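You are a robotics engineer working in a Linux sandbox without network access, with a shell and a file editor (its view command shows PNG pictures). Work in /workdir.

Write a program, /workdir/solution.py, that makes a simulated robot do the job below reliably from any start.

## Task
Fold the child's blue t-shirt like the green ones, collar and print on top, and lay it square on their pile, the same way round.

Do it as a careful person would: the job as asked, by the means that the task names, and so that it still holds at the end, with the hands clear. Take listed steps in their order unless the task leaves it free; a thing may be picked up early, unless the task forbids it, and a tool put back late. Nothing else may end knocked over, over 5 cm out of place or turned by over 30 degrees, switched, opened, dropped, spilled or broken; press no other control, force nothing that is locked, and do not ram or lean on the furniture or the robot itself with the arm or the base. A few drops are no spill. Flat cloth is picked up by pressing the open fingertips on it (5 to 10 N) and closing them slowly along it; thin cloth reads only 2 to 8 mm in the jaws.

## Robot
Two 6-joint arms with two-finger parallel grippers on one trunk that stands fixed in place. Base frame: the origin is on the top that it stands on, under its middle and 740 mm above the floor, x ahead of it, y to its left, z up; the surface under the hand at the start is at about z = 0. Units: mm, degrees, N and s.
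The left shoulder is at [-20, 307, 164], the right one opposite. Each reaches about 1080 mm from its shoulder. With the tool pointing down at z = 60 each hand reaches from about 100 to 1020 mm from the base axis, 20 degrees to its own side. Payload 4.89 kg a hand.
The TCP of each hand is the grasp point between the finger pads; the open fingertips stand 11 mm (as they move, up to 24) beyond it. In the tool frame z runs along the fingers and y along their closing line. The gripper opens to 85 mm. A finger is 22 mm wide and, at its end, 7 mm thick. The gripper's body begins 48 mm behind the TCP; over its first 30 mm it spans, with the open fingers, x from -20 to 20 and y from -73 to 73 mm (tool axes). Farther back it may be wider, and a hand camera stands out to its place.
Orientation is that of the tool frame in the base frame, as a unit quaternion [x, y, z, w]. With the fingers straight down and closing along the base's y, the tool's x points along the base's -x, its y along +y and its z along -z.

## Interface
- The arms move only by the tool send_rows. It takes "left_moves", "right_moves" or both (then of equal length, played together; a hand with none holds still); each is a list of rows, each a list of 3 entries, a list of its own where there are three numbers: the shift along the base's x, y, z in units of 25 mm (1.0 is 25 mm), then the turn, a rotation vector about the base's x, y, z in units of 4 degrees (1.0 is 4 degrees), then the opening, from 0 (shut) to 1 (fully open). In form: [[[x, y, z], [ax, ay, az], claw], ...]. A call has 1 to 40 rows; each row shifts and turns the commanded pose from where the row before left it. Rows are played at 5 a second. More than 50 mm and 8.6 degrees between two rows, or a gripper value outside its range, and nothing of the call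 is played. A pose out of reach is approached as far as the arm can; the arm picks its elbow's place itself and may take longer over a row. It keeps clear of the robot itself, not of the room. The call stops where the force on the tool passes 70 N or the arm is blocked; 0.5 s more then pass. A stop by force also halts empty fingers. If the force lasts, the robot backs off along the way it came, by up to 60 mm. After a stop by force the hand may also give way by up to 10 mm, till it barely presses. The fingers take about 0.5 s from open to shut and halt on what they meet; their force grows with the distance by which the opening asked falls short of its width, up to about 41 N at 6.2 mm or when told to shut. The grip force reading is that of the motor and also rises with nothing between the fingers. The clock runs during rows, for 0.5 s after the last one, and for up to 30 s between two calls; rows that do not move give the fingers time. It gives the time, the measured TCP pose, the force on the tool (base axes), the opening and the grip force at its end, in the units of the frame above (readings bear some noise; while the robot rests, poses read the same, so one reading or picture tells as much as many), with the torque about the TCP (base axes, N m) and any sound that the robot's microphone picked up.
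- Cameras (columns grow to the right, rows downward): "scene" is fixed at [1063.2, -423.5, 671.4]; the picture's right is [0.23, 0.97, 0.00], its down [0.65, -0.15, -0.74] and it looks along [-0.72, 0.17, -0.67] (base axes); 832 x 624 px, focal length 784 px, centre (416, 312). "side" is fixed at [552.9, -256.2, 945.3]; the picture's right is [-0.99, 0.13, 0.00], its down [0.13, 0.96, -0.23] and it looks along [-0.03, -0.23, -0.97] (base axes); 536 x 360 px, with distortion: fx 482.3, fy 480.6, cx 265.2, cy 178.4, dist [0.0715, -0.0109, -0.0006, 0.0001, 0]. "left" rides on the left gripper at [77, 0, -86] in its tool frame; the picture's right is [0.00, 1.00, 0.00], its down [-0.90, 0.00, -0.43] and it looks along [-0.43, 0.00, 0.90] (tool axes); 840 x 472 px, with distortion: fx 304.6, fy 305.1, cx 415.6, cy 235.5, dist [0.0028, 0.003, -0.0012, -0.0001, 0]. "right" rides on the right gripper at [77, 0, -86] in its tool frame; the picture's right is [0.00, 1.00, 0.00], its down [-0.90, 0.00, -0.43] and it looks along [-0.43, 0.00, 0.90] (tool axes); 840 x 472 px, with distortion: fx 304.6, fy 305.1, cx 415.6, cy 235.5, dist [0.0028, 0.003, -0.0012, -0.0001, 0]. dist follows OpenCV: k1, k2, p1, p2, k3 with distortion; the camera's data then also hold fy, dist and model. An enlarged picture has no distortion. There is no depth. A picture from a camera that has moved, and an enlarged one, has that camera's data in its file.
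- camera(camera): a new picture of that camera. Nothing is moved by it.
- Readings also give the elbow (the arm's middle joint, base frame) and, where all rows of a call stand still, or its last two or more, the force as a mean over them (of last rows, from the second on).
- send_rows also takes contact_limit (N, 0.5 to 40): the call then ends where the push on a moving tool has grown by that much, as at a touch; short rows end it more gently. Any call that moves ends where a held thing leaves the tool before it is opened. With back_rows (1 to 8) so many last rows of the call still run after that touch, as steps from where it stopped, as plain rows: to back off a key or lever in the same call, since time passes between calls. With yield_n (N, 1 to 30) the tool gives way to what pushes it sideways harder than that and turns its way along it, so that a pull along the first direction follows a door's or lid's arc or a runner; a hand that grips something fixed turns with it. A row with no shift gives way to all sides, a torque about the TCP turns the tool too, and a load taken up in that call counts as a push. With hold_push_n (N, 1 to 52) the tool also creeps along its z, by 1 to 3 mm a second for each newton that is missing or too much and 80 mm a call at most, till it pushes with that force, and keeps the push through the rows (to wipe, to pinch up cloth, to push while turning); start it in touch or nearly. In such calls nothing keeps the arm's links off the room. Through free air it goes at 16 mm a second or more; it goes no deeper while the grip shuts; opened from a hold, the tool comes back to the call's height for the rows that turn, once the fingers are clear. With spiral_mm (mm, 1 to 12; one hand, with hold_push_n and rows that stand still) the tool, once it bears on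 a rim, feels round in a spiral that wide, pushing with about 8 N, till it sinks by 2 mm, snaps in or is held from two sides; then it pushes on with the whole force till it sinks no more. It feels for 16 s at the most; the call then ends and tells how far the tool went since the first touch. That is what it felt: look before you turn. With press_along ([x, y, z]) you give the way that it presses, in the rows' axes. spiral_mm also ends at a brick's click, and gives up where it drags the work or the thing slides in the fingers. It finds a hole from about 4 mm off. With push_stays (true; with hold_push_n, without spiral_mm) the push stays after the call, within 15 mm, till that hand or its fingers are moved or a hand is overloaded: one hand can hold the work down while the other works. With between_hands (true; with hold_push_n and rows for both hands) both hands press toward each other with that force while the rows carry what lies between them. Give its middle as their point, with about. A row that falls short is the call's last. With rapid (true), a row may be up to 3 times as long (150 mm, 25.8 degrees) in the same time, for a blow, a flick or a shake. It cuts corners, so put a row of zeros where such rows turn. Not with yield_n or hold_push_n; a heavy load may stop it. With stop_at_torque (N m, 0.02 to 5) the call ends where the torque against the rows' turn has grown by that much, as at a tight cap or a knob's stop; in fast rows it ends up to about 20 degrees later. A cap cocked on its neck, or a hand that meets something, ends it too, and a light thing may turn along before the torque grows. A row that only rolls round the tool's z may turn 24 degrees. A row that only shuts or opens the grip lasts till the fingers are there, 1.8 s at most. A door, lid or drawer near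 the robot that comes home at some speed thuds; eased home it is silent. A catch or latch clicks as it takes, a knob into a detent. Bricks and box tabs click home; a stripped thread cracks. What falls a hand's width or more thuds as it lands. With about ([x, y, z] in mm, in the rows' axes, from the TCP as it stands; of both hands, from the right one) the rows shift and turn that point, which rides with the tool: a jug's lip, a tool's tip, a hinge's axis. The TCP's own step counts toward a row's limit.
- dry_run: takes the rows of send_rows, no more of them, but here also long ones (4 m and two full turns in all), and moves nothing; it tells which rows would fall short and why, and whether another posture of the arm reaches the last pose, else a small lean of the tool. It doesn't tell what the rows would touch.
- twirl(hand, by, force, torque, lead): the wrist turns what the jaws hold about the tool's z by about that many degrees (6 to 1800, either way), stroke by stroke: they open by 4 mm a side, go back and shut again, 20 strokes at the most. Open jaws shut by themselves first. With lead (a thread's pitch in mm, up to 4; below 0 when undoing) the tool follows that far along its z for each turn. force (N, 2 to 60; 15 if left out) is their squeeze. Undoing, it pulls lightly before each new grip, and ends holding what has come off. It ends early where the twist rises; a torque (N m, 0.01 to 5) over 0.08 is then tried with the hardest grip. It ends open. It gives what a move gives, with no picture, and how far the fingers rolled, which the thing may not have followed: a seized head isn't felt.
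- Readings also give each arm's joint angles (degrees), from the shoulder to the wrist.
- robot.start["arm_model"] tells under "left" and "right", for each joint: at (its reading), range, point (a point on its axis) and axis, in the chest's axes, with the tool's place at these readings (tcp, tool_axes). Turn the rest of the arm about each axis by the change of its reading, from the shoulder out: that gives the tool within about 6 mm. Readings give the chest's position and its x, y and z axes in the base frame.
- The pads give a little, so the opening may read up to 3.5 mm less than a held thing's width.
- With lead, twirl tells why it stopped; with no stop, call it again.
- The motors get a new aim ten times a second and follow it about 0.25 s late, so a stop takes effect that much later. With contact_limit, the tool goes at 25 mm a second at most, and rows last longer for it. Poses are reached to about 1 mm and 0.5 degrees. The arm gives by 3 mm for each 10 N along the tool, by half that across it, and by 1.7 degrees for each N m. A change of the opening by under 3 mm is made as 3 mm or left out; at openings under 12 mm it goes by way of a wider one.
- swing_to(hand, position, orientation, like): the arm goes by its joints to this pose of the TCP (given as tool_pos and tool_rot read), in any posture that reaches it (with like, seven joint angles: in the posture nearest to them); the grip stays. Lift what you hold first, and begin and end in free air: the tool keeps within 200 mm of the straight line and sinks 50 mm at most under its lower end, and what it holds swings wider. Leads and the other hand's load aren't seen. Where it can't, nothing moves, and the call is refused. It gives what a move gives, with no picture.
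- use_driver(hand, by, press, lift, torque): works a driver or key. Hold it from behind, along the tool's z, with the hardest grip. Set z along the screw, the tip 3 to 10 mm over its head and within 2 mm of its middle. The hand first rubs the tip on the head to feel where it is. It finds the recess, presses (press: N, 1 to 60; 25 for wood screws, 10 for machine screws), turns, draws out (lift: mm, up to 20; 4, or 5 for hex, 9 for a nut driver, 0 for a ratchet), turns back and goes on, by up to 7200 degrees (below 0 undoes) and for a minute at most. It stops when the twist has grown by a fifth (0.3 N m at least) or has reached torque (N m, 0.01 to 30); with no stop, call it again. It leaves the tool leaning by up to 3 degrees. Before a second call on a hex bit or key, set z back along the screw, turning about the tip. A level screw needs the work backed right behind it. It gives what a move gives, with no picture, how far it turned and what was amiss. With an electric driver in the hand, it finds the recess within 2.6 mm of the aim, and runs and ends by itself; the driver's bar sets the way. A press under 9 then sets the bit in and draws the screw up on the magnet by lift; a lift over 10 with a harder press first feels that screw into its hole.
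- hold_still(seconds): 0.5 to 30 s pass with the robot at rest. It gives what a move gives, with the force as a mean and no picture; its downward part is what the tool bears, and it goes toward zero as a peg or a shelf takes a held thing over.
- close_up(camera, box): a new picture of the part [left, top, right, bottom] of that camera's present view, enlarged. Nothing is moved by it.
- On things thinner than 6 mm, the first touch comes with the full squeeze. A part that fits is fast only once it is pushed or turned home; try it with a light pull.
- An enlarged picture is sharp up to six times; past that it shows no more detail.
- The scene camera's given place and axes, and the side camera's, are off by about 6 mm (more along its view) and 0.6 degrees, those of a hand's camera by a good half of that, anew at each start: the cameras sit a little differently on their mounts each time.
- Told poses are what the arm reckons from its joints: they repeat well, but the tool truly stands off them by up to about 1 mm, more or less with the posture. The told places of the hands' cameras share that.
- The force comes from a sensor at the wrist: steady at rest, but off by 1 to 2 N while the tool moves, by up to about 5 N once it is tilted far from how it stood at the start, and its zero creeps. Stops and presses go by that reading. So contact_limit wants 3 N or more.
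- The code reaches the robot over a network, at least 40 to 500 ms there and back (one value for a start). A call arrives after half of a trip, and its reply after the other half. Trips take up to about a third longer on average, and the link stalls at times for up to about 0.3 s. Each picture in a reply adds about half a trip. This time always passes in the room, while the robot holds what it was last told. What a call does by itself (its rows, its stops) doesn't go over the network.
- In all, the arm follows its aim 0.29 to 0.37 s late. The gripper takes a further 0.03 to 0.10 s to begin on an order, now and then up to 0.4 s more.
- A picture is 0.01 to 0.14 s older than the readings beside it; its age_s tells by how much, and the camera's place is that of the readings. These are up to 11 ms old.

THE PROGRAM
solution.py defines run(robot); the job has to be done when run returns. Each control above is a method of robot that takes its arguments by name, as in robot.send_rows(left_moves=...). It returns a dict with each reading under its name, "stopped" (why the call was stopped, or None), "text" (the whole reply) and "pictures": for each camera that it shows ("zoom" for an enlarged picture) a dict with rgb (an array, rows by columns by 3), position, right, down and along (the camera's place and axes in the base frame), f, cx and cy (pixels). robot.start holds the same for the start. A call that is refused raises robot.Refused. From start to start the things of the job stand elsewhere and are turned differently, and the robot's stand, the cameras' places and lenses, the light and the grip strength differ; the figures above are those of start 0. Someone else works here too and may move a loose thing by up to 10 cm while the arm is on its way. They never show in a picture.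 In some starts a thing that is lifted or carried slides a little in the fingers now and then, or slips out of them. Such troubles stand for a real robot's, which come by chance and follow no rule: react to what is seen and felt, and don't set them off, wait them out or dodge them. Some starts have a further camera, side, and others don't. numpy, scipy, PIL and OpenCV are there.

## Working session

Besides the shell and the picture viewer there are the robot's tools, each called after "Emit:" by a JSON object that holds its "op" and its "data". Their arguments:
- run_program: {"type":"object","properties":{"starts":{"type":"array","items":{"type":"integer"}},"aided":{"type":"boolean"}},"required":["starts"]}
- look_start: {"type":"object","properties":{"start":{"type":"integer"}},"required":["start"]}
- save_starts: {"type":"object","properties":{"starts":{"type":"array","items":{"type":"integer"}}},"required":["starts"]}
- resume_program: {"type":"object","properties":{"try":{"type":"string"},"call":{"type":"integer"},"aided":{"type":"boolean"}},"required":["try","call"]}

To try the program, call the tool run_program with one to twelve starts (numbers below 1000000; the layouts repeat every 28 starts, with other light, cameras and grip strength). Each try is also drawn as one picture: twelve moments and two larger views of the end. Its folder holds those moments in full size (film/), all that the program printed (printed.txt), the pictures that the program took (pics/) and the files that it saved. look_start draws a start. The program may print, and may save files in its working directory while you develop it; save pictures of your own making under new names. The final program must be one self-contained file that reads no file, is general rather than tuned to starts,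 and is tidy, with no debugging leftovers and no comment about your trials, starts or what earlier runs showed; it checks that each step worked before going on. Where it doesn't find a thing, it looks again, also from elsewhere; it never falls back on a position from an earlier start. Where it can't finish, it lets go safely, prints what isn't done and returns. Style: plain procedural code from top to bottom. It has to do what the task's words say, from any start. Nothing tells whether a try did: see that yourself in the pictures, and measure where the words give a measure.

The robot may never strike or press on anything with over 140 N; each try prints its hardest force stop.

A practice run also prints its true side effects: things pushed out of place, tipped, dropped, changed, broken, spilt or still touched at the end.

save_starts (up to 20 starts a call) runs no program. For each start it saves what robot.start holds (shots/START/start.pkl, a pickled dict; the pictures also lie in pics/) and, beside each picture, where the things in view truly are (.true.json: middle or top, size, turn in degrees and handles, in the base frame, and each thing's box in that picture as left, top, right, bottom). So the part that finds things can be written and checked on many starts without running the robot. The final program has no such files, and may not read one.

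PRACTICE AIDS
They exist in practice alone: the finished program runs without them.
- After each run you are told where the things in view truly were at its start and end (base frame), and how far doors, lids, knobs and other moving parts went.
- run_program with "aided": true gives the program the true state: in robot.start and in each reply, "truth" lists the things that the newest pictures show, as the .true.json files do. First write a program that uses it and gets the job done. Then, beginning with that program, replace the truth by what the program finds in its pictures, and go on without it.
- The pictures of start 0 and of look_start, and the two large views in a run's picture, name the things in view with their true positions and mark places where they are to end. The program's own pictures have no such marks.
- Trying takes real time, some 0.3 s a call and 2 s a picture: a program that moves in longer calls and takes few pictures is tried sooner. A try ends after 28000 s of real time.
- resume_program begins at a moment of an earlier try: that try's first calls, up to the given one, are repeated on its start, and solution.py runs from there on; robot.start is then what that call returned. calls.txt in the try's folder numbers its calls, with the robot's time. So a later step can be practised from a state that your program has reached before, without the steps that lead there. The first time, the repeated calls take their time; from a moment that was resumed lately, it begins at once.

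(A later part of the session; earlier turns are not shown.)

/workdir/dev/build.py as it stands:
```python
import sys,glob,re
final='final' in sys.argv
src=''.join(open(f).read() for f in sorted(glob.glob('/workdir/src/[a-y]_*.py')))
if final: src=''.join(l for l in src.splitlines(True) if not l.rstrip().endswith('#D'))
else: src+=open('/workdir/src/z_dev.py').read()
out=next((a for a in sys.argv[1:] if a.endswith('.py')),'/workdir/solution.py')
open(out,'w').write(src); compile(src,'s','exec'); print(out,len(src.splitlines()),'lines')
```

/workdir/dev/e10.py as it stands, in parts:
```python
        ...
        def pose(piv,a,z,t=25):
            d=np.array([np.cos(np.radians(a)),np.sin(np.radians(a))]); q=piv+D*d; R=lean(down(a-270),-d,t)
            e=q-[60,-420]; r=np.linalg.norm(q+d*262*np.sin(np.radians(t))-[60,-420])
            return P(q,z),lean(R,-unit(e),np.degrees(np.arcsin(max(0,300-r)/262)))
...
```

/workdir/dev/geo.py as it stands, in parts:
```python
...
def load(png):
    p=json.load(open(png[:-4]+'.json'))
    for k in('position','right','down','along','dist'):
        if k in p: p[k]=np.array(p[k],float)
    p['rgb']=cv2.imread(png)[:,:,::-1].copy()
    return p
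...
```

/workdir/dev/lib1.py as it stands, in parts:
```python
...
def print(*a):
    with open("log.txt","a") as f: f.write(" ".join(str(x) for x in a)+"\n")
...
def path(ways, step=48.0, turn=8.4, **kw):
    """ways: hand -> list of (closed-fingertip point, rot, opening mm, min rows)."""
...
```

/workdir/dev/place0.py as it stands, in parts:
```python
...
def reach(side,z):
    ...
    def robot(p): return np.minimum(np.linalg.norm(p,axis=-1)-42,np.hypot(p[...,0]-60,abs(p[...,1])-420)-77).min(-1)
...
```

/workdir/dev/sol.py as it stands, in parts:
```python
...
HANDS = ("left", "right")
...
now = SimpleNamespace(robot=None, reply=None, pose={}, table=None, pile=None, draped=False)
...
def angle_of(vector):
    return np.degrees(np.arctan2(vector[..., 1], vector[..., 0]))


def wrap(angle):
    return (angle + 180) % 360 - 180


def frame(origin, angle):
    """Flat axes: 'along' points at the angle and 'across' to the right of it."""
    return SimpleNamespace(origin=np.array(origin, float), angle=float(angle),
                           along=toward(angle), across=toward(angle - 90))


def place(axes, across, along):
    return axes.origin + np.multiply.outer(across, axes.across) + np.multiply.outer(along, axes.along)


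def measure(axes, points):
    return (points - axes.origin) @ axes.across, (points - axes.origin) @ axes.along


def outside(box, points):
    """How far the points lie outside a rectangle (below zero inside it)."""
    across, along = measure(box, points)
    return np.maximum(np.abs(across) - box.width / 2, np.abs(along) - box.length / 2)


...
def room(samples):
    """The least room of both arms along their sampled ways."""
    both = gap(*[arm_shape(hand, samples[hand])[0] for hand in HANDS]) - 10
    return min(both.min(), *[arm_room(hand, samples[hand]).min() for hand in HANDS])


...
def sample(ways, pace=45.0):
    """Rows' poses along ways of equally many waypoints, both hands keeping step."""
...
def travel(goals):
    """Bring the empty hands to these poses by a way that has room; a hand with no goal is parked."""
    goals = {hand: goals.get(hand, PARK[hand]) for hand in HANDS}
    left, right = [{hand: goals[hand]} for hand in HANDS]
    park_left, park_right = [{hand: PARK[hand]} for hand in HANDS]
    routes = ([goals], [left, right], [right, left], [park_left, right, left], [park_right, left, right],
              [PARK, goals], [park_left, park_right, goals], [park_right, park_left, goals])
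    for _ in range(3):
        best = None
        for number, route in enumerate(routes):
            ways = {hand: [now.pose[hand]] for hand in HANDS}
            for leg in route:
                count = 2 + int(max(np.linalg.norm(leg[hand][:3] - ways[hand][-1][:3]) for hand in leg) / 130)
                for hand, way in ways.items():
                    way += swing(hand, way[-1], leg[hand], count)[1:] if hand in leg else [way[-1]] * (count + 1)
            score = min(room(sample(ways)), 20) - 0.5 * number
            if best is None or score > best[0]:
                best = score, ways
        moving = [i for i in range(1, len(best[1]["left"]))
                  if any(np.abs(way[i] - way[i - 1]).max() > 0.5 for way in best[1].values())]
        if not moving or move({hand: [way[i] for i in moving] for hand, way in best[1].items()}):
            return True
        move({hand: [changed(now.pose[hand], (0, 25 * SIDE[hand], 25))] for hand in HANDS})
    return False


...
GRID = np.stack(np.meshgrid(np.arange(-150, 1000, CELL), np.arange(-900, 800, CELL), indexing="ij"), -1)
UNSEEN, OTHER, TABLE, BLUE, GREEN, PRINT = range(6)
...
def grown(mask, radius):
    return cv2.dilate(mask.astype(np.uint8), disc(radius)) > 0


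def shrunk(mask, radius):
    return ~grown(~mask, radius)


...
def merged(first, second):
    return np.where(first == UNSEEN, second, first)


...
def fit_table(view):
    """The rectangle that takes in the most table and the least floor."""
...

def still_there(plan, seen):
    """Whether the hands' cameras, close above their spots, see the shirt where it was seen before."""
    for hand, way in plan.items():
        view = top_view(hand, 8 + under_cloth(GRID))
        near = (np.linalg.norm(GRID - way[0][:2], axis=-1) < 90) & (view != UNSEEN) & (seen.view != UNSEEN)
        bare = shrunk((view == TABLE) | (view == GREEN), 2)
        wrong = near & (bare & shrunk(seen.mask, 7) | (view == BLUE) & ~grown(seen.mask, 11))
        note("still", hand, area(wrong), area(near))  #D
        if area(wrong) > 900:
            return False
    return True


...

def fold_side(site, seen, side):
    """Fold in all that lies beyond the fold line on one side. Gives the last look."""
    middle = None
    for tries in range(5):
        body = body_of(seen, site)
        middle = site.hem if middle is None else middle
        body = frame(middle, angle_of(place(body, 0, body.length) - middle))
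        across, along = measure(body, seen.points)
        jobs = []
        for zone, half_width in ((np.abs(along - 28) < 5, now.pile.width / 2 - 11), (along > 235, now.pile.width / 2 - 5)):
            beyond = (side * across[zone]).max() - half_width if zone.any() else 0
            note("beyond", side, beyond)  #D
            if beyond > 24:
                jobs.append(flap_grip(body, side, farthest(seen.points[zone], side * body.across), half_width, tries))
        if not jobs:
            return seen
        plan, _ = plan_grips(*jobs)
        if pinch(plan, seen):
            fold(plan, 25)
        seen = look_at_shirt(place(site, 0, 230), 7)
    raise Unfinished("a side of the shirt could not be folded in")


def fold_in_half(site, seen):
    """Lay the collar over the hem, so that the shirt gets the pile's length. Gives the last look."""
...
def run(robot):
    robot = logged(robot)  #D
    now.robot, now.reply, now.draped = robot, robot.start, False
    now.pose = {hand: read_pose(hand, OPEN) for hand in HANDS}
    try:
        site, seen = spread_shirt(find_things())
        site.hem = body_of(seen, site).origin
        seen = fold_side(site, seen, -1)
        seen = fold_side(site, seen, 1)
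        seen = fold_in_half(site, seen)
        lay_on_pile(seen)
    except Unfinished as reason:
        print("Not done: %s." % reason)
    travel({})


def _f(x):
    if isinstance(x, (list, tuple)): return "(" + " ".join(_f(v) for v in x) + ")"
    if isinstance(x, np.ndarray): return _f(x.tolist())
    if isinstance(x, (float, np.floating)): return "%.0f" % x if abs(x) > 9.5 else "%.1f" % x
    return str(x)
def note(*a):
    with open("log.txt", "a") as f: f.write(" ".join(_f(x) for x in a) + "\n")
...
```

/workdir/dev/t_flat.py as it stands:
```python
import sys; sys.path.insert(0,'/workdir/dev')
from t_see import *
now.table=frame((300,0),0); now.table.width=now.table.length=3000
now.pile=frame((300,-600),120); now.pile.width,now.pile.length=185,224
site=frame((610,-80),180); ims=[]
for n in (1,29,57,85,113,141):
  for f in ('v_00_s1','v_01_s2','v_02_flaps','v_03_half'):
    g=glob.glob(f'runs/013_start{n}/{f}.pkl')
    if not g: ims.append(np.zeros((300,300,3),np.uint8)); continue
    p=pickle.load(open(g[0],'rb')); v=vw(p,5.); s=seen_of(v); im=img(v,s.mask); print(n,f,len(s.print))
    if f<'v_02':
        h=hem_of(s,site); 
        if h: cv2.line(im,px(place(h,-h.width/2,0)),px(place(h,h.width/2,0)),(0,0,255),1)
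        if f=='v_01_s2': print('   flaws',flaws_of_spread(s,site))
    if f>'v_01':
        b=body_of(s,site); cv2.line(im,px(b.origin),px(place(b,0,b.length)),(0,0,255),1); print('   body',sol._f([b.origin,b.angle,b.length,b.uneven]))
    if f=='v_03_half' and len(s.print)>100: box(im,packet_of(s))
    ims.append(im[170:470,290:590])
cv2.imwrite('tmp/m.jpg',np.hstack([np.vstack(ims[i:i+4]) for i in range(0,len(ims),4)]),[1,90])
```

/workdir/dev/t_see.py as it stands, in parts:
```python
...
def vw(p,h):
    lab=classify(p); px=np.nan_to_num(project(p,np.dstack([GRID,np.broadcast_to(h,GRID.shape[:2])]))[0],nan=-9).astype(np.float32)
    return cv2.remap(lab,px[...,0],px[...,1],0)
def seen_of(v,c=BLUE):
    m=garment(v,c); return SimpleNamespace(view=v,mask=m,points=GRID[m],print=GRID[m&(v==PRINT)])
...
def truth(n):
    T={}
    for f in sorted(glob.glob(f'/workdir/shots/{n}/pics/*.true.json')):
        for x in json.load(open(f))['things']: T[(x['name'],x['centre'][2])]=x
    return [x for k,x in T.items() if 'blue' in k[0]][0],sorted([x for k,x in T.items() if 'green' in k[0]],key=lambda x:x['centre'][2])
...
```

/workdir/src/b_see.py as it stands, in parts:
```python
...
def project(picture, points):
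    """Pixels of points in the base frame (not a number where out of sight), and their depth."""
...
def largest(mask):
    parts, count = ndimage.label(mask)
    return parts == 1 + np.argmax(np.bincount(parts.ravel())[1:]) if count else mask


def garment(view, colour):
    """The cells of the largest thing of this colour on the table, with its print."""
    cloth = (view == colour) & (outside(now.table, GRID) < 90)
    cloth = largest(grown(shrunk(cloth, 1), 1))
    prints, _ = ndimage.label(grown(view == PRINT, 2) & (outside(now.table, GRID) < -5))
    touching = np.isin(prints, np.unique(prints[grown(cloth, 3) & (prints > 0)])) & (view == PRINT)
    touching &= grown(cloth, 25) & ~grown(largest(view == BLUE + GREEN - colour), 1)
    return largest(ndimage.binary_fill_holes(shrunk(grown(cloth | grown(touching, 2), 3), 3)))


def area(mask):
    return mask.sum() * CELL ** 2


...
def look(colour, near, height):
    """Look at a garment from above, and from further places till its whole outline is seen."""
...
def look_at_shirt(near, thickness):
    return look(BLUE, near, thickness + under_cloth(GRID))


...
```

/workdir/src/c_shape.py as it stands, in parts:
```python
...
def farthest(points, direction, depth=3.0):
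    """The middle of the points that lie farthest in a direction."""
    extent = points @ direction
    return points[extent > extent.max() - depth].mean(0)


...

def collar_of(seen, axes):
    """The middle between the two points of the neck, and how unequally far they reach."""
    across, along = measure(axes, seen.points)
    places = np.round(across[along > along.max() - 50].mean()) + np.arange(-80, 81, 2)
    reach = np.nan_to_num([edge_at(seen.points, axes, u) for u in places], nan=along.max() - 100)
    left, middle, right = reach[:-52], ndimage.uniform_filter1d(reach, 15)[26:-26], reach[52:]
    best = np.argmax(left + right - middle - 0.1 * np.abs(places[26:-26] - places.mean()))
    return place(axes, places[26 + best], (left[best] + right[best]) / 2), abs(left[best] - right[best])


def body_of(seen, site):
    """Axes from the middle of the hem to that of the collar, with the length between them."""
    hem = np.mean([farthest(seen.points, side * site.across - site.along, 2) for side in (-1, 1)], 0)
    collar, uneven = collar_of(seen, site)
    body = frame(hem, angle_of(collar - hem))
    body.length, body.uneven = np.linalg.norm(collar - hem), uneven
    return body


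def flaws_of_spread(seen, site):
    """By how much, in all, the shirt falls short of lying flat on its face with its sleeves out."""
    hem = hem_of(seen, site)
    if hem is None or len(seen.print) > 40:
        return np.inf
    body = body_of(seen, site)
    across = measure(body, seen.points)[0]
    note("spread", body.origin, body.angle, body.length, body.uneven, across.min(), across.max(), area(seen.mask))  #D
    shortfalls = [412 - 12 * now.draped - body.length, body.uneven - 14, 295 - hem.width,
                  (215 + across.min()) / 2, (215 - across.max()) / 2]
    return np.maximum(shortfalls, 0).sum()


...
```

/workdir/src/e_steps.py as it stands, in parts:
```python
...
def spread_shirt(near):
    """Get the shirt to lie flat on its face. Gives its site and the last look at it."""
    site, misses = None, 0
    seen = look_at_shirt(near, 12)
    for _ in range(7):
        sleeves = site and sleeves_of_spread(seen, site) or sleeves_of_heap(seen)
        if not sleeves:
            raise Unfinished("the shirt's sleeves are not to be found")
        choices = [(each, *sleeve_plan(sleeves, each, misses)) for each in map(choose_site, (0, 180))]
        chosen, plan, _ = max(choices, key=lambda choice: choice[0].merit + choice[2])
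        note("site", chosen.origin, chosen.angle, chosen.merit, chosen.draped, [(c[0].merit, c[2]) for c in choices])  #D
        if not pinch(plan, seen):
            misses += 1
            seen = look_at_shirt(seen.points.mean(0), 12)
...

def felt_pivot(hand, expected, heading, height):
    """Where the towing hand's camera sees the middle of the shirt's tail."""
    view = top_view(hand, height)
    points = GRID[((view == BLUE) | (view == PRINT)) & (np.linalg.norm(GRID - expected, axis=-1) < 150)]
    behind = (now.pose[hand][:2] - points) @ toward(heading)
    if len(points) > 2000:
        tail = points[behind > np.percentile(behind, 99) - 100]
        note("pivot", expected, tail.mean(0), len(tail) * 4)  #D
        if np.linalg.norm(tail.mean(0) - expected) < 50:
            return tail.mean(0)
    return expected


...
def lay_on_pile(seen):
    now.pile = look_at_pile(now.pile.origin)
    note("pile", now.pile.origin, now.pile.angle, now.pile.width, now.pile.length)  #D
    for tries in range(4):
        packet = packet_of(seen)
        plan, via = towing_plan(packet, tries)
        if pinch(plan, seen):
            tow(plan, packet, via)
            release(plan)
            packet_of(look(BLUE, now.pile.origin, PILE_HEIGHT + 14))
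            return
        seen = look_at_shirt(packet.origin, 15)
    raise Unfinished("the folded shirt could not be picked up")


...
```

View /workdir/tmp/m.jpg

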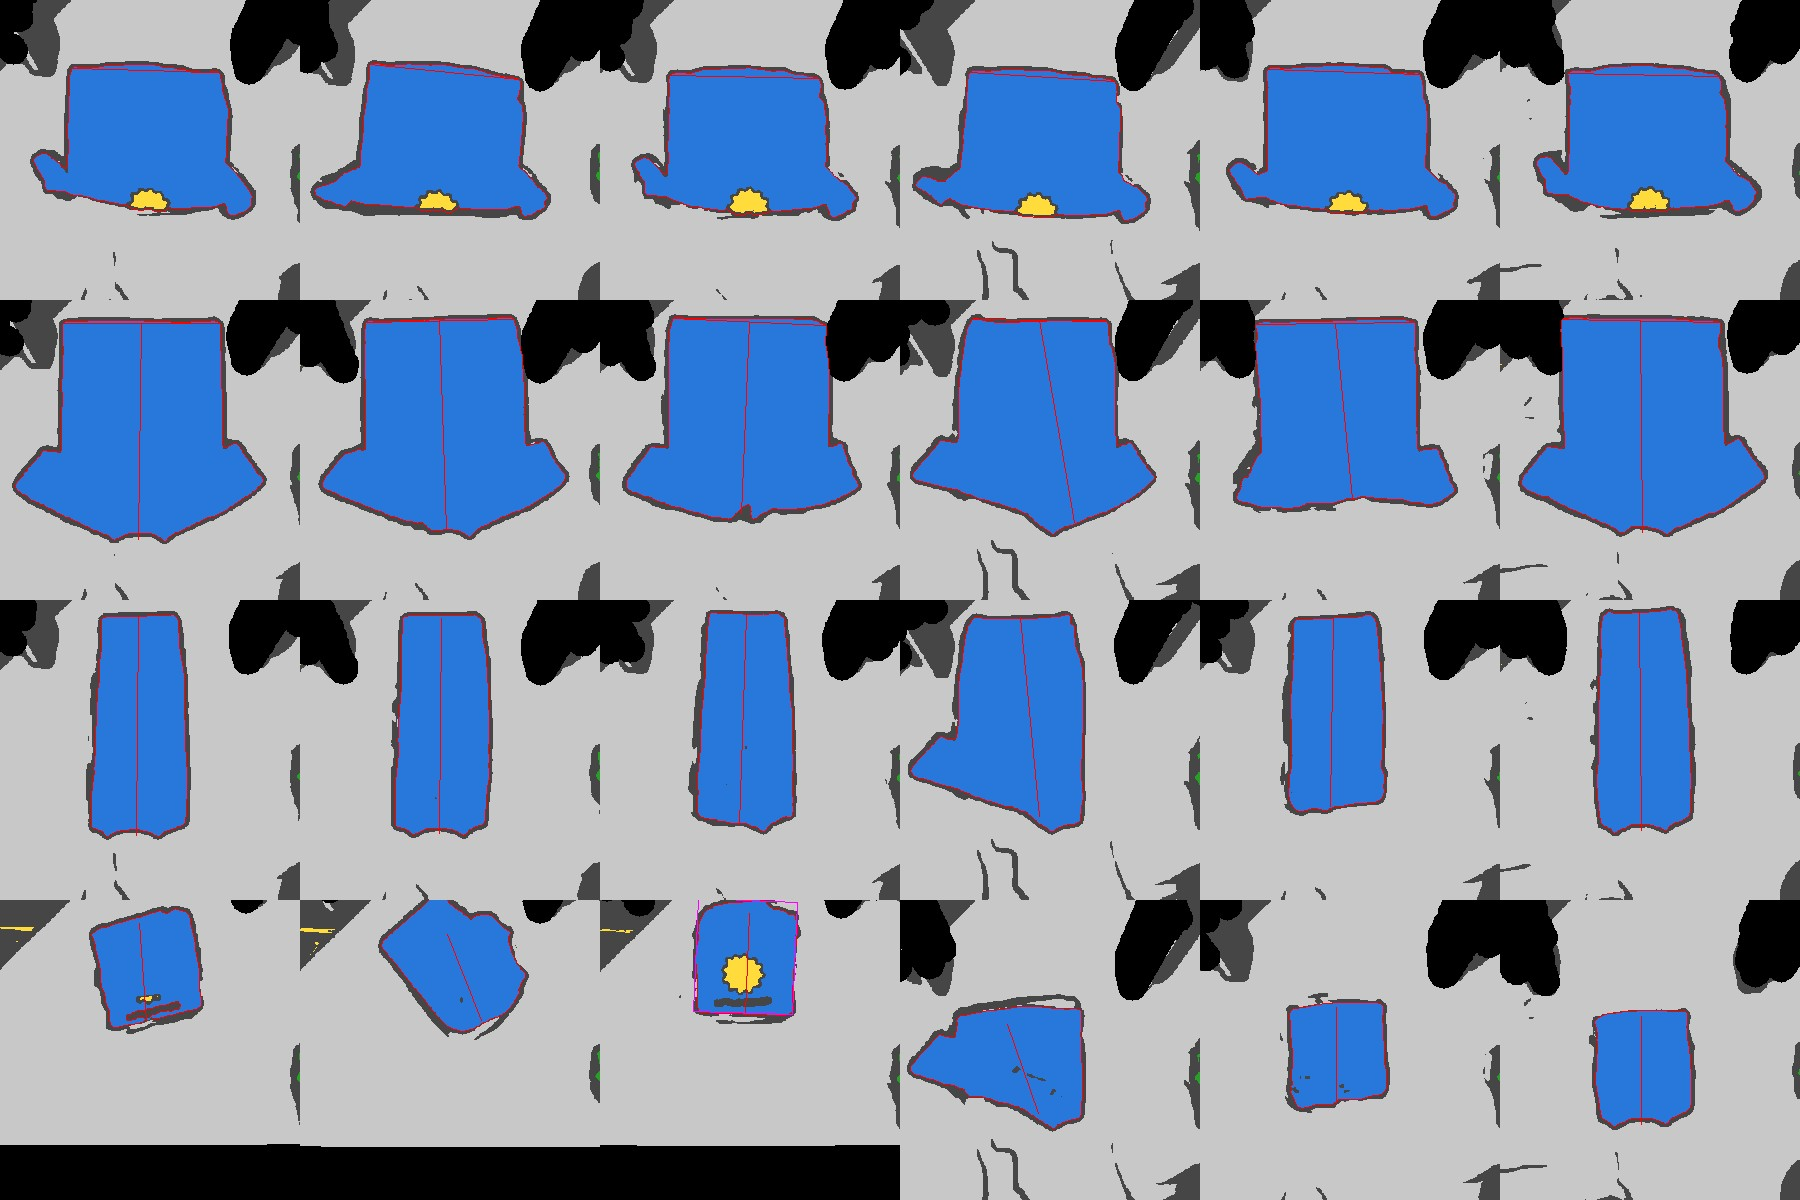

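```bash
cd /workdir && cat > dev/mock2.py <<'E'
import sys; sys.path.insert(0,'/workdir/dev')
from t_see import *
from scipy.spatial.transform import Rotation as Rot
import sol
V='-v' in sys.argv
LOG=[]
def nt(*a):
    LOG.append(a)
    if V: print(' ',*[sol._f(x) for x in a])
sol.note=nt; sol.logged=lambda r:r
def layout(n):
    f=f'/workdir/tmp/lay{n}.pkl'
    if os.path.exists(f): return pickle.load(open(f,'rb'))
    m=n if glob.glob(f'/workdir/runs/00[67]_start{n}') else 7
    pics=[geo.load(f) for f in sorted(glob.glob(f'/workdir/runs/00[67]_start{m}/pics/00[2356]_[lr]*.png'))]
    v=np.zeros(GRID.shape[:2],np.uint8)
    for p in pics: v=merged(v,vw(p,0.))
    table=fit_table(v); b,g=truth(n)
    pile=frame(np.mean([x['centre'][:2] for x in g],0),g[-1]['yaw']+90) if g else frame((126,-210),144)
    pile.width,pile.length=185,224
    heap=None
    if n==2:
        now.table=table; p=min(pics,key=lambda p:np.linalg.norm(p['position'][:2]-b['centre'][:2]-np.array([60,0]))); s=seen_of(vw(p,12.)); heap=(s.points,s.print)
    r=dict(table=table,pile=pile,c=np.array(b['own_corners'])[2:,:2],heap=heap); pickle.dump(r,open(f,'wb')); return r
def ax(c): return frame(c.mean(0),angle_of(c[1]-c[0]))
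def cells(p): return np.round((np.asarray(p)-[-150,-900])/2).astype(int)
def poly(v,pts,c): cv2.fillPoly(v,[cells(pts)[:,::-1].astype(np.int32)],int(c))
def sym(h): h=np.array(h,float); return np.vstack([h,h[::-1]*[-1,1]])
def rect(b): return [place(b,a*b.width/2,d*b.length/2) for a,d in((1,1),(1,-1),(-1,-1),(-1,1))]
def daisy(v,p): cv2.circle(v,tuple(int(x) for x in cells(p)[::-1]),18,PRINT,-1)
FULL=[(157,0),(157,255),(205,258),(240,325),(135,385),(50,430),(0,415)]; STRIP=[(84,0),(94,400),(50,430),(0,415)]
class R:
    class Refused(Exception): pass
    def __init__(s,n):
        s.start=pickle.load(open(f'/workdir/shots/{n}/start.pkl','rb')); s.r=dict(s.start); s.L=layout(n); s.stage=0; s.rooms={}; s.rows=0; s.pics=0; s.prev=None
    def view(s):
        s.pics+=1
        v=np.full(GRID.shape[:2],OTHER,np.uint8); L=s.L; poly(v,rect(L['table']),TABLE); poly(v,rect(L['pile']),GREEN); daisy(v,place(L['pile'],0,-42))
        if s.stage==0:
            L2=layout(2)
            for pts,c in zip(L2['heap'],(BLUE,PRINT)):
                m=np.zeros(v.shape,bool); q=cells(place(ax(L['c']),*measure(ax(L2['c']),pts))); m[q[:,0],q[:,1]]=1; v[shrunk(grown(m,1),1)]=c
            return v
        site=s.site; P=lambda h:place(site,*np.array(h,float).T)
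        if s.stage==1: poly(v,P(sym([(147,100),(155,300),(220,330),(200,380),(0,380)])),BLUE); daisy(v,place(site,0,350))
        if s.stage==2: poly(v,P(sym(FULL)),BLUE)
        if s.stage==3: poly(v,P(FULL+[(-u,w) for u,w in STRIP[::-1]]),BLUE)
        if s.stage==4: poly(v,P(sym(STRIP)),BLUE)
        if s.stage==5: poly(v,P(sym([(95,-10),(95,214)])),BLUE); daisy(v,place(site,0,140))
        if s.stage==6: poly(v,rect(L['pile']),BLUE); daisy(v,place(L['pile'],0,-42))
        return v
    def send_rows(s,**kw):
        r=dict(s.r); fr=sys._getframe(2); who=fr.f_code.co_name
        for h in HANDS:
            rows=kw.get(h+'_moves')
            if not rows: continue
            assert 1<=len(rows)<=40; json.dumps(rows)
            if 'contact_limit' in kw: rows=rows[:3 if s.stage==0 else 1]
            for d,a,g in rows:
                assert np.linalg.norm(d)<=2 and np.linalg.norm(a)*4<=8.6 and 0<=g<=1,(d,a,g,who)
                r[h+'_tool_pos']=(np.array(r[h+'_tool_pos'])+np.array(d)*25).round(2).tolist()
                r[h+'_tool_rot']=(Rot.from_rotvec(np.radians(np.array(a)*4))*Rot.from_quat(r[h+'_tool_rot'])).as_quat().tolist()
                r[h+'_width']=max(85*g,3)
            n=len(rows)
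        if who=='release': s.stage+=1
        r['stopped']='touch' if 'contact_limit' in kw else None
        s.rows+=n; r['time']+=0.6+0.2*n; s.r=r; r['left_ft_force']=r['right_ft_force']=[0,0,7 if 'hold_push_n' in kw else 0]; return r
_move=sol.move
def mv(ways,pace=45.,**o):
    r=now.robot; who=sys._getframe(1).f_code.co_name; k=len(next(iter(ways.values())))
    sm=sample({h:[now.pose[h],*ways.get(h,[now.pose[h]]*k)] for h in HANDS})
    key=(r.stage,'tr' if who=='travel' else 'op'); r.rooms[key]=min(r.rooms.get(key,99),room(sm))
    ok=_move(ways,pace,**o)
    if who=='release': r.stage+=1
    return ok
sol.move=mv
sol.top_view=lambda h,z: now.robot.view()
_sp=sol.spread_shirt; _lo=sol.lay_out
def lo(plan,t):
    now.robot.site=sys._getframe(1).f_locals['site']; return _lo(plan,t)
sol.lay_out=lo
if __name__=='__main__':
  layout(2)
  for n in [int(a) for a in sys.argv[1:] if a[0]!='-'] or range(28):
    r=R(n); LOG.clear(); t=time.process_time(); sol.run(r)
    print(n,'st',r.stage,'site',sol._f([r.site.origin,r.site.angle,int(r.site.draped)]),'T%.0f cpu%.0f pics%d'%(r.r['time'],time.process_time()-t,r.pics),'op',[int(r.rooms.get((k,'op'),99)) for k in range(7)],'tr',[int(r.rooms.get((k,'tr'),99)) for k in range(7)],'tow',[sol._f(a[1]) for a in LOG if a[0]=='tow'],flush=True)
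E
time python dev/mock2.py -v 1
```

```text
  table (334 -176) 45 1140 822
  pile (297 -489) 110 187 227
  plan -70 (left (596 -353 10 -61 5.8 -10 44) (490 155 12 120 0.0 0.0 0.0)) (right (407 -217 10 -79 0.0 0.0 44) (490 -185 12 0.0 0.0 0.0 0.0))
  plan 14 (right (596 -353 10 -1.0 0.0 0.0 44) (260 -250 12 0.0 0.0 0.0 0.0)) (left (407 -217 10 101 0.0 0.0 44) (260 90 12 0.0 0.0 0.0 0.0))
  site (610 -80) 180 56 False ((59 -70) (56 14))
  still right 0.0 25456
  still left 0.0 25456
  hem (509 -80) 180 294 1.0 -1.0
  plan 18 (right (498 -208 4.0 -90 0.0 0.0 28) (600 -205 8.0 -90 0.0 0.0 0.0)) (left (498 48 4.0 -90 0.0 0.0 28) (600 45 8.0 -90 0.0 0.0 0.0))
  still right 0.0 25396
  still left 0.0 25396
  hem (609 -80) 180 310 1.0 -1.0
  spread (609 -80) 180 429 0.0 -240 240 141872
  beyond -1 73
  beyond -1 151
  plan 16 (right (580 -225 4.0 -0.0 0.0 0.0 28) (580 -102 10 -0.0 -0.0 -15 0.0)) (left (287 -308 4.0 -0.0 0.0 0.0 28) (287 -31 10 -0.0 -0.0 -15 0.0))
  still right 0.0 25416
  still left 0.0 25452
  beyond -1 1.6
  beyond -1 7.3
  beyond 1 73
  beyond 1 150
  plan 18 (right (582 65 4.0 -0.3 0.0 0.0 28) (581 -58 10 -0.3 0.1 15 0.0)) (left (287 148 4.0 -0.3 0.0 0.0 28) (285 -126 10 -0.3 0.1 15 0.0))
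  still right 0.0 25432
  still left 0.0 25456
  beyond 1 1.4
  beyond 1 5.4
  strip (609 -80) 180 429 0.0
  plan 15 (right (205 -146 6.0 90 -0.0 6.0 36) (605 -146 18 90 -30 10 0.0)) (left (205 -14 6.0 -90 -0.0 -10 36) (605 -14 18 -90 -30 -10 0.0))
  still right 0.0 25416
  still left 0.0 25416
  strip (619 -80) 180 223 0.0
  pile (297 -489) 110 187 227
  packet (508 -80) 0.0 192 224 43828
  plan 11 (right (409 -80 12 -90 0.0 0.0 34) (325 -567 112 20 -8.5 24 0.0))
  plan -47 (right (409 -80 12 -90 0.0 0.0 34) (325 -567 112 20 -8.5 24 0.0))
  plan -41 (right (409 -80 12 -90 0.0 0.0 34) (325 -567 112 20 -8.5 24 0.0))
  plan 12 (right (409 -80 12 -90 0.0 0.0 34) (325 -567 112 20 -8.5 24 0.0))
  plan 13 (right (409 -80 12 -90 0.0 0.0 34) (325 -567 112 20 -8.5 24 0.0))
  plan 4.6 (right (409 -80 12 -90 0.0 0.0 34) (325 -567 112 20 -8.5 24 0.0))
  tow -5.8 (251 -117) (278 -436)
  still right 0.0 25416
  packet (297 -489) 110 187 227 42260
1 st 6 site ((610 -80) 180 0) T134 cpu10 pics26 op [2, 71, 34, 72, 24, 11, 99] tr [37, 23, -4, 99, 35, 58, 99] tow ['-5.8']
real	0m12.411s
user	0m11.785s
sys	0m0.798s
```

```bash
cd /workdir && (python dev/mock2.py 0 2 3 4 5 6 7 8 9 10 11 12 13 > tmp/a.txt 2>&1 & python dev/mock2.py 14 15 16 17 18 19 20 21 22 23 24 25 26 27 > tmp/b.txt 2>&1; wait); cat tmp/a.txt tmp/b.txt
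```

```text
0 st 6 site ((610 -80) 180 0) T139 cpu11 pics26 op [2, 71, 34, 72, 24, 13, 99] tr [-6, 23, -4, 99, 35, 58, 99] tow ['-18']
2 st 6 site ((100 45) 10 0) T150 cpu10 pics26 op [-18, 12, 17, 54, 21, -59, 99] tr [25, 70, 24, 27, 74, 53, 16] tow ['-280']
3 st 6 site ((615 -115) 165 0) T137 cpu10 pics26 op [4, 99, 30, 92, 21, 12, 99] tr [8, 8, 26, 84, 68, 10, 99] tow ['-14']
4 st 6 site ((610 -80) 180 0) T135 cpu10 pics26 op [2, 71, 34, 72, 24, 10, 99] tr [21, 23, -4, 99, 35, 58, 99] tow ['-12']
5 st 6 site ((130 20) -5.0 1) T126 cpu10 pics24 op [53, 30, 58, 99, 99, 26, 99] tr [45, 80, 61, 72, 80, 45, 26] tow ['5.5']
6 st 6 site ((125 5.0) -15 1) T129 cpu10 pics24 op [16, 41, 64, 99, 99, 99, 99] tr [62, 16, 77, 72, 99, 62, 62] tow ['3.4']
7 st 6 site ((610 -80) 180 0) T142 cpu10 pics26 op [2, 71, 34, 72, 24, 14, 99] tr [1, 23, -4, 99, 35, 58, 99] tow ['-17']
8 st 6 site ((625 -120) 170 0) T139 cpu11 pics26 op [4, 99, 42, 80, 23, 13, 99] tr [16, 18, 25, 91, 52, 12, 99] tow ['-13']
9 st 6 site ((135 10) 0.0 1) T138 cpu11 pics26 op [45, 36, 49, 68, 40, 70, 99] tr [17, 81, 53, 69, 80, 17, 17] tow ['8.0']
10 st 6 site ((610 -80) 180 0) T142 cpu11 pics26 op [2, 71, 34, 72, 24, 9, 99] tr [20, 23, -4, 99, 35, 58, 99] tow ['-19']
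11 st 6 site ((610 -80) 180 0) T140 cpu14 pics26 op [2, 71, 34, 72, 24, 11, 99] tr [26, 23, -4, 99, 35, 58, 99] tow ['-22']
12 st 6 site ((130 25) 0.0 1) T134 cpu9 pics26 op [34, 22, 33, 67, 26, 99, 99] tr [48, 91, 37, 75, 80, 69, 69] tow ['4.5']
13 st 6 site ((610 -80) 180 0) T140 cpu11 pics26 op [2, 71, 34, 72, 24, 13, 99] tr [15, 23, -4, 99, 35, 58, 99] tow ['-15']
14 st 6 site ((605 -85) 180 0) T143 cpu10 pics26 op [4, 65, 34, 71, 17, 9, 99] tr [-6, 19, -4, 99, 31, 63, 99] tow ['-9.0']
15 st 6 site ((100 -50) 0.0 1) T139 cpu10 pics26 op [-3, 13, 46, 14, 11, 99, 99] tr [73, 38, 31, 40, 20, 26, 86] tow ['-5.1']
16 st 6 site ((170 -130) 0.0 0) T134 cpu10 pics26 op [0, 15, 47, 2, 16, 99, 99] tr [24, 64, 38, -14, 80, 44, 63] tow ['9.2']
17 st 6 site ((610 -80) 180 0) T135 cpu11 pics26 op [2, 71, 34, 72, 24, 13, 99] tr [20, 23, -4, 99, 35, 58, 99] tow ['-17']
Not done: the shirt's sleeves are not to be found.
18 st 3 site ((130 25) -5.0 1) T71 cpu10 pics15 op [20, 27, 49, 99, 99, 99, 99] tr [19, 82, 82, 82, 99, 99, 99] tow []
19 st 6 site ((140 -15) 0.0 0) T139 cpu10 pics26 op [15, 33, 77, 48, 33, 16, 99] tr [0, 80, 64, 51, 19, 79, 99] tow ['-15']
20 st 6 site ((135 10) 0.0 1) T143 cpu11 pics26 op [27, 36, 49, 68, 40, 70, 99] tr [23, 81, 53, 69, 80, 23, 23] tow ['0.8']
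21 st 6 site ((125 0.0) -15 1) T126 cpu10 pics24 op [19, 37, 64, 99, 99, 75, 99] tr [67, 80, 78, 72, 99, 68, 68] tow ['7.5']
Not done: the shirt's sleeves are not to be found.
22 st 4 site ((610 -80) 180 1) T89 cpu14 pics18 op [32, 33, 48, 26, 99, 99, 99] tr [16, 80, 64, 80, 55, 99, 99] tow []
23 st 6 site ((100 -50) 0.0 1) T139 cpu11 pics26 op [-3, 13, 46, 14, 9, 83, 99] tr [48, 38, 31, 40, 20, 26, 48] tow ['2.7']
24 st 6 site ((595 -50) 185 0) T146 cpu11 pics26 op [4, 62, 18, 55, 18, 8, 99] tr [18, 26, -12, 99, 45, 61, 99] tow ['-26']
25 st 6 site ((95 -50) -5.0 1) T130 cpu9 pics24 op [-16, 13, 48, 99, 99, 88, 99] tr [41, 8, 43, 70, 99, 41, 41] tow ['6.7']
26 st 6 site ((620 -125) 165 0) T132 cpu10 pics26 op [13, 99, 30, 88, 7, 10, 99] tr [23, 52, 25, 85, 68, -3, 99] tow ['-18']
27 st 6 site ((135 15) 0.0 1) T139 cpu10 pics26 op [45, 31, 44, 72, 34, 93, 99] tr [44, 83, 48, 74, 80, 44, 44] tow ['2.8']
```

```bash
cd /workdir && python dev/mock2.py -v 5 18 2>&1 | grep -v still | cut -c1-200
```

```text
  table (-165 -297) 45 834 1710
  pile (452 51) -132 187 225
  plan 18 (left (397 293 10 -92 0.0 0.0 44) (493 159 54 -5.0 0.0 0.0 0.0)) (right (259 105 10 11 0.0 0.0 44) (464 -180 54 -5.0 0.0 0.0 0.0))
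  plan -9.0 (right (397 293 10 88 0.0 0.0 44) (158 -94 54 -15 0.0 0.0 0.0)) (left (259 105 10 11 0.0 0.0 44) (246 235 54 -195 8.0 14 0.0))
  site (130 20) -5.0 39 True ((39 18) (27 -9.0))
  hem (230 12) -5.4 293 1.0 -2.9
  plan 16 (left (253 137 4.0 85 0.0 0.0 28) (151 143 8.0 85 0.0 0.0 0.0)) (right (229 -116 4.0 85 0.0 0.0 28) (129 -105 8.0 85 0.0 0.0 0.0))
  hem (131 21) -5.4 311 1.0 -2.9
  spread (131 21) -5.1 429 0.6 -239 241 142356
  beyond -1 74
  beyond -1 150
  plan 17 (right (172 163 4.0 175 0.0 0.0 28) (161 40 10 175 1.3 15 0.0)) (left (470 218 29 -5.1 0.0 0.0 28) (446 -57 52 -5.1 1.3 15 0.0))
  beyond -1 2.4
  beyond -1 45
  plan 18 (left (483 104 46 -5.6 0.0 0.0 33) (478 48 52 -5.6 1.5 15 0.0))
  beyond -1 1.9
  beyond -1 42
  plan 18 (left (483 100 46 -5.1 0.0 0.0 38) (479 59 52 -5.1 1.3 15 0.0))
  beyond -1 13
  beyond -1 0
  beyond 1 14
  beyond 1 0
  strip (121 22) -6.3 223 0.9
  pile (452 51) -132 187 225
  packet (231 11) 175 193 227 43520
  plan 17 (right (331 2.1 54 85 0.0 0.0 34) (509 114 112 138 -17 -19 0.0))
  plan 17 (right (331 2.1 54 85 0.0 0.0 34) (509 114 112 138 -17 -19 0.0))
  plan 17 (left (331 2.1 54 -95 0.0 0.0 34) (509 114 112 -42 -17 -19 0.0))
  plan 18 (left (331 2.1 54 -95 0.0 0.0 34) (509 114 112 -42 -17 -19 0.0))
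  plan 16 (right (331 2.1 54 85 0.0 0.0 34) (509 114 112 138 -17 -19 0.0))
  plan 17 (right (331 2.1 54 85 0.0 0.0 34) (509 114 112 138 -17 -19 0.0))
  tow 5.5 (308 -109) (415 10)
  pivot (308 -109) (240 -51) 10424
  pivot (415 10) (304 -14) 9376
  packet (452 51) -132 187 225 42120
5 st 6 site ((130 20) -5.0 1) T126 cpu9 pics24 op [53, 30, 58, 99, 99, 26, 99] tr [45, 80, 61, 72, 80, 45, 26] tow ['5.5']
  table (-163 -295) 45 834 1716
  pile (511 -5.0) -123 188 226
  plan 14 (left (309 338 10 -65 -1.7 3.6 44) (493 164 54 -5.0 0.0 0.0 0.0)) (right (267 109 10 37 0.0 0.0 44) (464 -175 54 -5.0 0.0 0.0 0.0))
  plan -274 (right (309 338 10 -65 0.0 0.0 44) (163 -94 54 165 0.0 0.0 0.0)) (left (267 109 10 -143 0.0 0.0 44) (251 235 54 -15 0.0 0.0 0.0))
  site (130 25) -5.0 40 True ((40 14) (30 -274))
  hem (230 17) -5.4 291 1.0 -2.9
  plan 16 (left (253 141 4.0 85 0.0 0.0 28) (151 147 8.0 85 0.0 0.0 0.0)) (right (229 -110 4.0 85 0.0 0.0 28) (129 -99 8.0 85 0.0 0.0 0.0))
  hem (131 26) -5.4 313 1.0 -2.9
  plan 18 (left (466 218 10 -19 0.0 0.0 44) (493 164 54 -5.0 0.0 0.0 0.0)) (right (428 -224 10 10 0.0 0.0 44) (464 -175 54 -5.0 0.0 0.0 0.0))
  plan -261 (left (466 218 10 -169 0.0 0.0 44) (163 -94 54 15 0.0 0.0 0.0)) (right (428 -224 10 10 0.0 0.0 44) (251 235 54 165 0.0 0.0 0.0))
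  site (130 25) -5.0 40 True ((40 18) (30 -261))
  hem (128 -11) -5.6 238 1.0 -2.9
Not done: the shirt's sleeves are not to be found.
18 st 3 site ((130 25) -5.0 1) T71 cpu8 pics15 op [20, 27, 49, 99, 99, 99, 99] tr [19, 82, 82, 82, 99, 99, 99] tow []
```

```bash
cd /workdir && python - <<'E'
p='src/b_see.py'; s=open(p).read()
a=s.index("    prints, _ = ndimage.label(grown(view == PRINT, 2)"); b=s.index("def area(mask)")
s=s[:a]+'''    prints, _ = ndimage.label(grown(view == PRINT, 4) & (outside(now.table, GRID) < -5))
    own, others = [np.bincount(prints[mask], minlength=prints.max() + 1)
                   for mask in (cloth, view == (GREEN if colour == BLUE else BLUE))]
    touching = (own > 8 * others)[prints] & (prints > 0) & (view == PRINT) & grown(cloth, 25)
    return largest(ndimage.binary_fill_holes(shrunk(grown(cloth | grown(touching, 2), 3), 3)))


'''+s[b:]
open(p,'w').write(s)

p='src/c_shape.py'; s=open(p).read()
a=s.index("def collar_of("); b=s.index("def flaws_of_spread")
s=s[:a]+'''def body_of(seen, site):
    """Axes from the middle of the hem to that of the shoulders, and how far the two points of the neck reach."""
    hem = np.mean([farthest(seen.points, side * site.across - site.along, 2) for side in (-1, 1)], 0)
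    along = (seen.points - hem) @ site.along
    body = frame(hem, angle_of(seen.points[along > 0.58 * along.max()].mean(0) - hem))
    across, along = measure(body, seen.points)
    neck = [along[np.abs(across - side * 50) < 22].max(initial=0) for side in (-1, 1)]
    body.length, body.uneven = np.mean(neck), np.ptp(neck)
    return body


def follow(axes, before, after, side):
    """The axes, moved as the hem corner and the shoulder on this side have moved from one look to the next."""
    old, new = [np.array([farthest(seen.points, side * axes.across + slant * axes.along) for slant in (-1, 0.5)])
                for seen in (before, after)]
    old_axes, new_axes = [frame(marks.mean(0), angle_of(marks[1] - marks[0])) for marks in (old, new)]
    return frame(place(new_axes, *measure(old_axes, axes.origin)), axes.angle + wrap(new_axes.angle - old_axes.angle))


'''+s[b:]
open(p,'w').write(s)

p='src/e_steps.py'; s=open(p).read()
s=s.replace('''def fold_side(site, seen, side):
    """Fold in all that lies beyond the fold line on one side. Gives the last look."""
    middle = None
    for tries in range(5):
        body = body_of(seen, site)
        middle = site.hem if middle is None else middle
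        body = frame(middle, angle_of(place(body, 0, body.length) - middle))
''','''def fold_side(body, seen, side):
    """Fold in all that lies beyond the fold line on one side. Gives the body's axes and the last look."""
    for tries in range(5):
''').replace('''        if not jobs:
            return seen
''','''        if not jobs:
            return body, seen
''').replace('''        seen = look_at_shirt(place(site, 0, 230), 7)
''','''        before, seen = seen, look_at_shirt(place(body, 0, 230), 7)
        body = follow(body, before, seen, -side)
        note("body", body.origin, body.angle)  #D
''').replace('''        site.hem = body_of(seen, site).origin
        seen = fold_side(site, seen, -1)
        seen = fold_side(site, seen, 1)
        seen = fold_in_half(site, seen)
''','''        body, seen = fold_side(body_of(seen, site), seen, -1)
        body, seen = fold_side(body, seen, 1)
        seen = fold_in_half(body, seen)
''')
open(p,'w').write(s)
E
sed -i "s/m=n if glob.glob(f'\/workdir\/runs\/00\[67\]_start{n}') else 7/m=n if glob.glob(f'\/workdir\/runs\/00[67]_start{n}') else 20 if n==22 else 7/" dev/mock2.py; rm tmp/lay22.pkl
python dev/build.py /workdir/dev/sol.py; python dev/t_flat.py | grep -A1 -E "spread"|grep -v '^--'; (python dev/mock2.py 1 5 6 22 > tmp/a.txt 2>&1 & python dev/mock2.py 15 18 21 25 > tmp/b.txt 2>&1; wait); cat tmp/a.txt tmp/b.txt
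```

```text
/workdir/dev/sol.py 1056 lines
  spread (612 -64) 179 433 1.0 -245 247 146092
   flaws 0.0
  spread (617 -61) -178 425 17 -236 246 140072
   flaws 7.816831012935154
  spread (614 -80) 178 391 2.6 -228 232 132668
   flaws 21.49079915936136
  spread (617 -60) -179 402 35 -225 255 129748
   flaws 59.58117200530029
  spread (611 -52) -177 354 4.4 -217 215 122020
   flaws 58.3210424607629
  spread (616 -63) -179 422 5.9 -238 244 142192
   flaws 0.0
1 st 6 site ((610 -80) 180 0) T134 cpu10 pics26 op [2, 71, 34, 70, 23, 11, 99] tr [37, 23, -4, 99, 33, 58, 99] tow ['-5.8']
5 st 6 site ((130 20) -5.0 1) T137 cpu11 pics26 op [53, 30, 59, 57, 29, 26, 99] tr [45, 80, 62, 57, 76, 45, 26] tow ['5.5']
6 st 6 site ((125 5.0) -15 1) T141 cpu10 pics26 op [16, 41, 64, 24, 30, 99, 99] tr [62, 16, 78, 67, 80, 59, 62] tow ['3.4']
22 st 6 site ((135 10) 0.0 1) T140 cpu10 pics26 op [32, 36, 49, 69, 40, 47, 99] tr [16, 81, 53, 70, 79, 16, 16] tow ['4.2']
15 st 6 site ((100 -50) 0.0 1) T139 cpu10 pics26 op [-3, 13, 47, 14, 10, 99, 99] tr [73, 38, 30, 39, 72, 40, 86] tow ['-5.1']
18 st 6 site ((130 25) -5.0 1) T142 cpu10 pics26 op [20, 27, 47, 58, 23, 32, 99] tr [19, 82, 57, 62, 75, 19, 19] tow ['1.5']
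21 st 6 site ((125 0.0) -15 1) T135 cpu10 pics26 op [19, 37, 65, 19, 31, 75, 99] tr [67, 80, 78, 64, 54, 59, 68] tow ['7.5']
25 st 6 site ((95 -50) -5.0 1) T143 cpu10 pics26 op [-16, 13, 48, 21, 14, 88, 99] tr [41, 8, 43, 29, 70, 41, 41] tow ['6.7']
```

```bash
cd /workdir && sed -i 's/    for _ in range(7):\n        sleeves/XX/' src/e_steps.py && python - <<'E'
p='/workdir/src/e_steps.py'; s=open(p).read()
s=s.replace("    for _ in range(7):\n        sleeves","    for _ in range(3):\n        sleeves"); open(p,'w').write(s)
E
cat > dev/kv.py <<'E'
"""kv.py RUN [starts...] [-a] [-r k1,k2]: contact sheet of ortho views kept by the program"""
import sys; sys.path.insert(0,'/workdir/dev')
from t_see import *
def load(f):
    d=pickle.load(open(f,'rb')); d['pic']['rgb']=cv2.imdecode(d['pic']['rgb'],1); d['view']=cv2.imdecode(d['view'],0); return d
def ortho(p,c,half,z,n=380):
    xs=c[0]+np.linspace(half,-half,n); ys=c[1]+np.linspace(half,-half,n)
    G=np.stack(np.meshgrid(xs,ys,indexing='ij'),-1)
    q=np.nan_to_num(project(p,np.dstack([G,np.full((n,n),z)]))[0],nan=-9).astype(np.float32)
    im=cv2.remap(p['rgb'][...,::-1].copy(),q[...,0],q[...,1],1)
    return im,lambda P:(int(round((c[1]+half-P[1])/(2*half)*(n-1))),int(round((c[0]+half-P[0])/(2*half)*(n-1))))
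def tile(f,n=380):
    d=load(f); now.table=d['table']; now.pile=d['pile']
    m=garment(d['view'],GREEN if f.endswith('look_at_pile.pkl') else BLUE)
    P=GRID[m] if m.any() else d['pic']['position'][None,:2]
    c=(P.min(0)+P.max(0))/2; half=max(190,np.ptp(P,axis=0).max()/2+45)
    im,to=ortho(d['pic'],c,half,d['height'],n)
    for cn in cv2.findContours(m.astype(np.uint8),0,1)[0]:
        for q in cn[::4,0]: cv2.circle(im,to(GRID[q[1],q[0]]),0,(0,0,255),-1)
    if d['pile'] is not None: b=d['pile']; cv2.polylines(im,[np.array([to(place(b,a*b.width/2,e*b.length/2)) for a,e in((1,1),(1,-1),(-1,-1),(-1,1))])],True,(255,0,255),1)
    cv2.putText(im,f.split('start')[-1].replace('/k_',' ')[:-4][:26]+' %d,%d'%tuple(c),(3,13),0,.42,(0,0,0),3);cv2.putText(im,f.split('start')[-1].replace('/k_',' ')[:-4][:26]+' %d,%d'%tuple(c),(3,13),0,.42,(0,255,255),1)
    return im
def sheet(rows,out='/workdir/tmp/m.jpg'):
    w=max(len(r) for r in rows); z=rows[0][0]*0
    cv2.imwrite(out,np.vstack([np.hstack(r+[z]*(w-len(r))) for r in rows]),[1,88])
if __name__=='__main__':
    a=sys.argv[1:]; run=a[0]; starts=[x for x in a[1:] if x[0]!='-']
    dirs=[f'/workdir/runs/{run}_start{s}' for s in starts] or sorted(glob.glob(f'/workdir/runs/{run}_start*'))
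    n=int(next((x[2:] for x in a if x[:2]=='-n'),270)); W=1900//n; rows=[]
    for d in dirs:
        fs=sorted(glob.glob(d+'/k_*.pkl'))
        fs=[f for f in fs if 'survey' not in f and ('-a' in a or not any(t in f for t in('still_there','look_at_pile','felt_pivot')))]
        for x in a:
            if x[:2]=='-l': fs=fs[-int(x[2:]):]
        t=[tile(f,n) for f in fs]
        rows+=[t[i:i+W] for i in range(0,len(t),W)]
    sheet(rows)
E
python dev/build.py
```

```text
/workdir/solution.py 1056 lines
```

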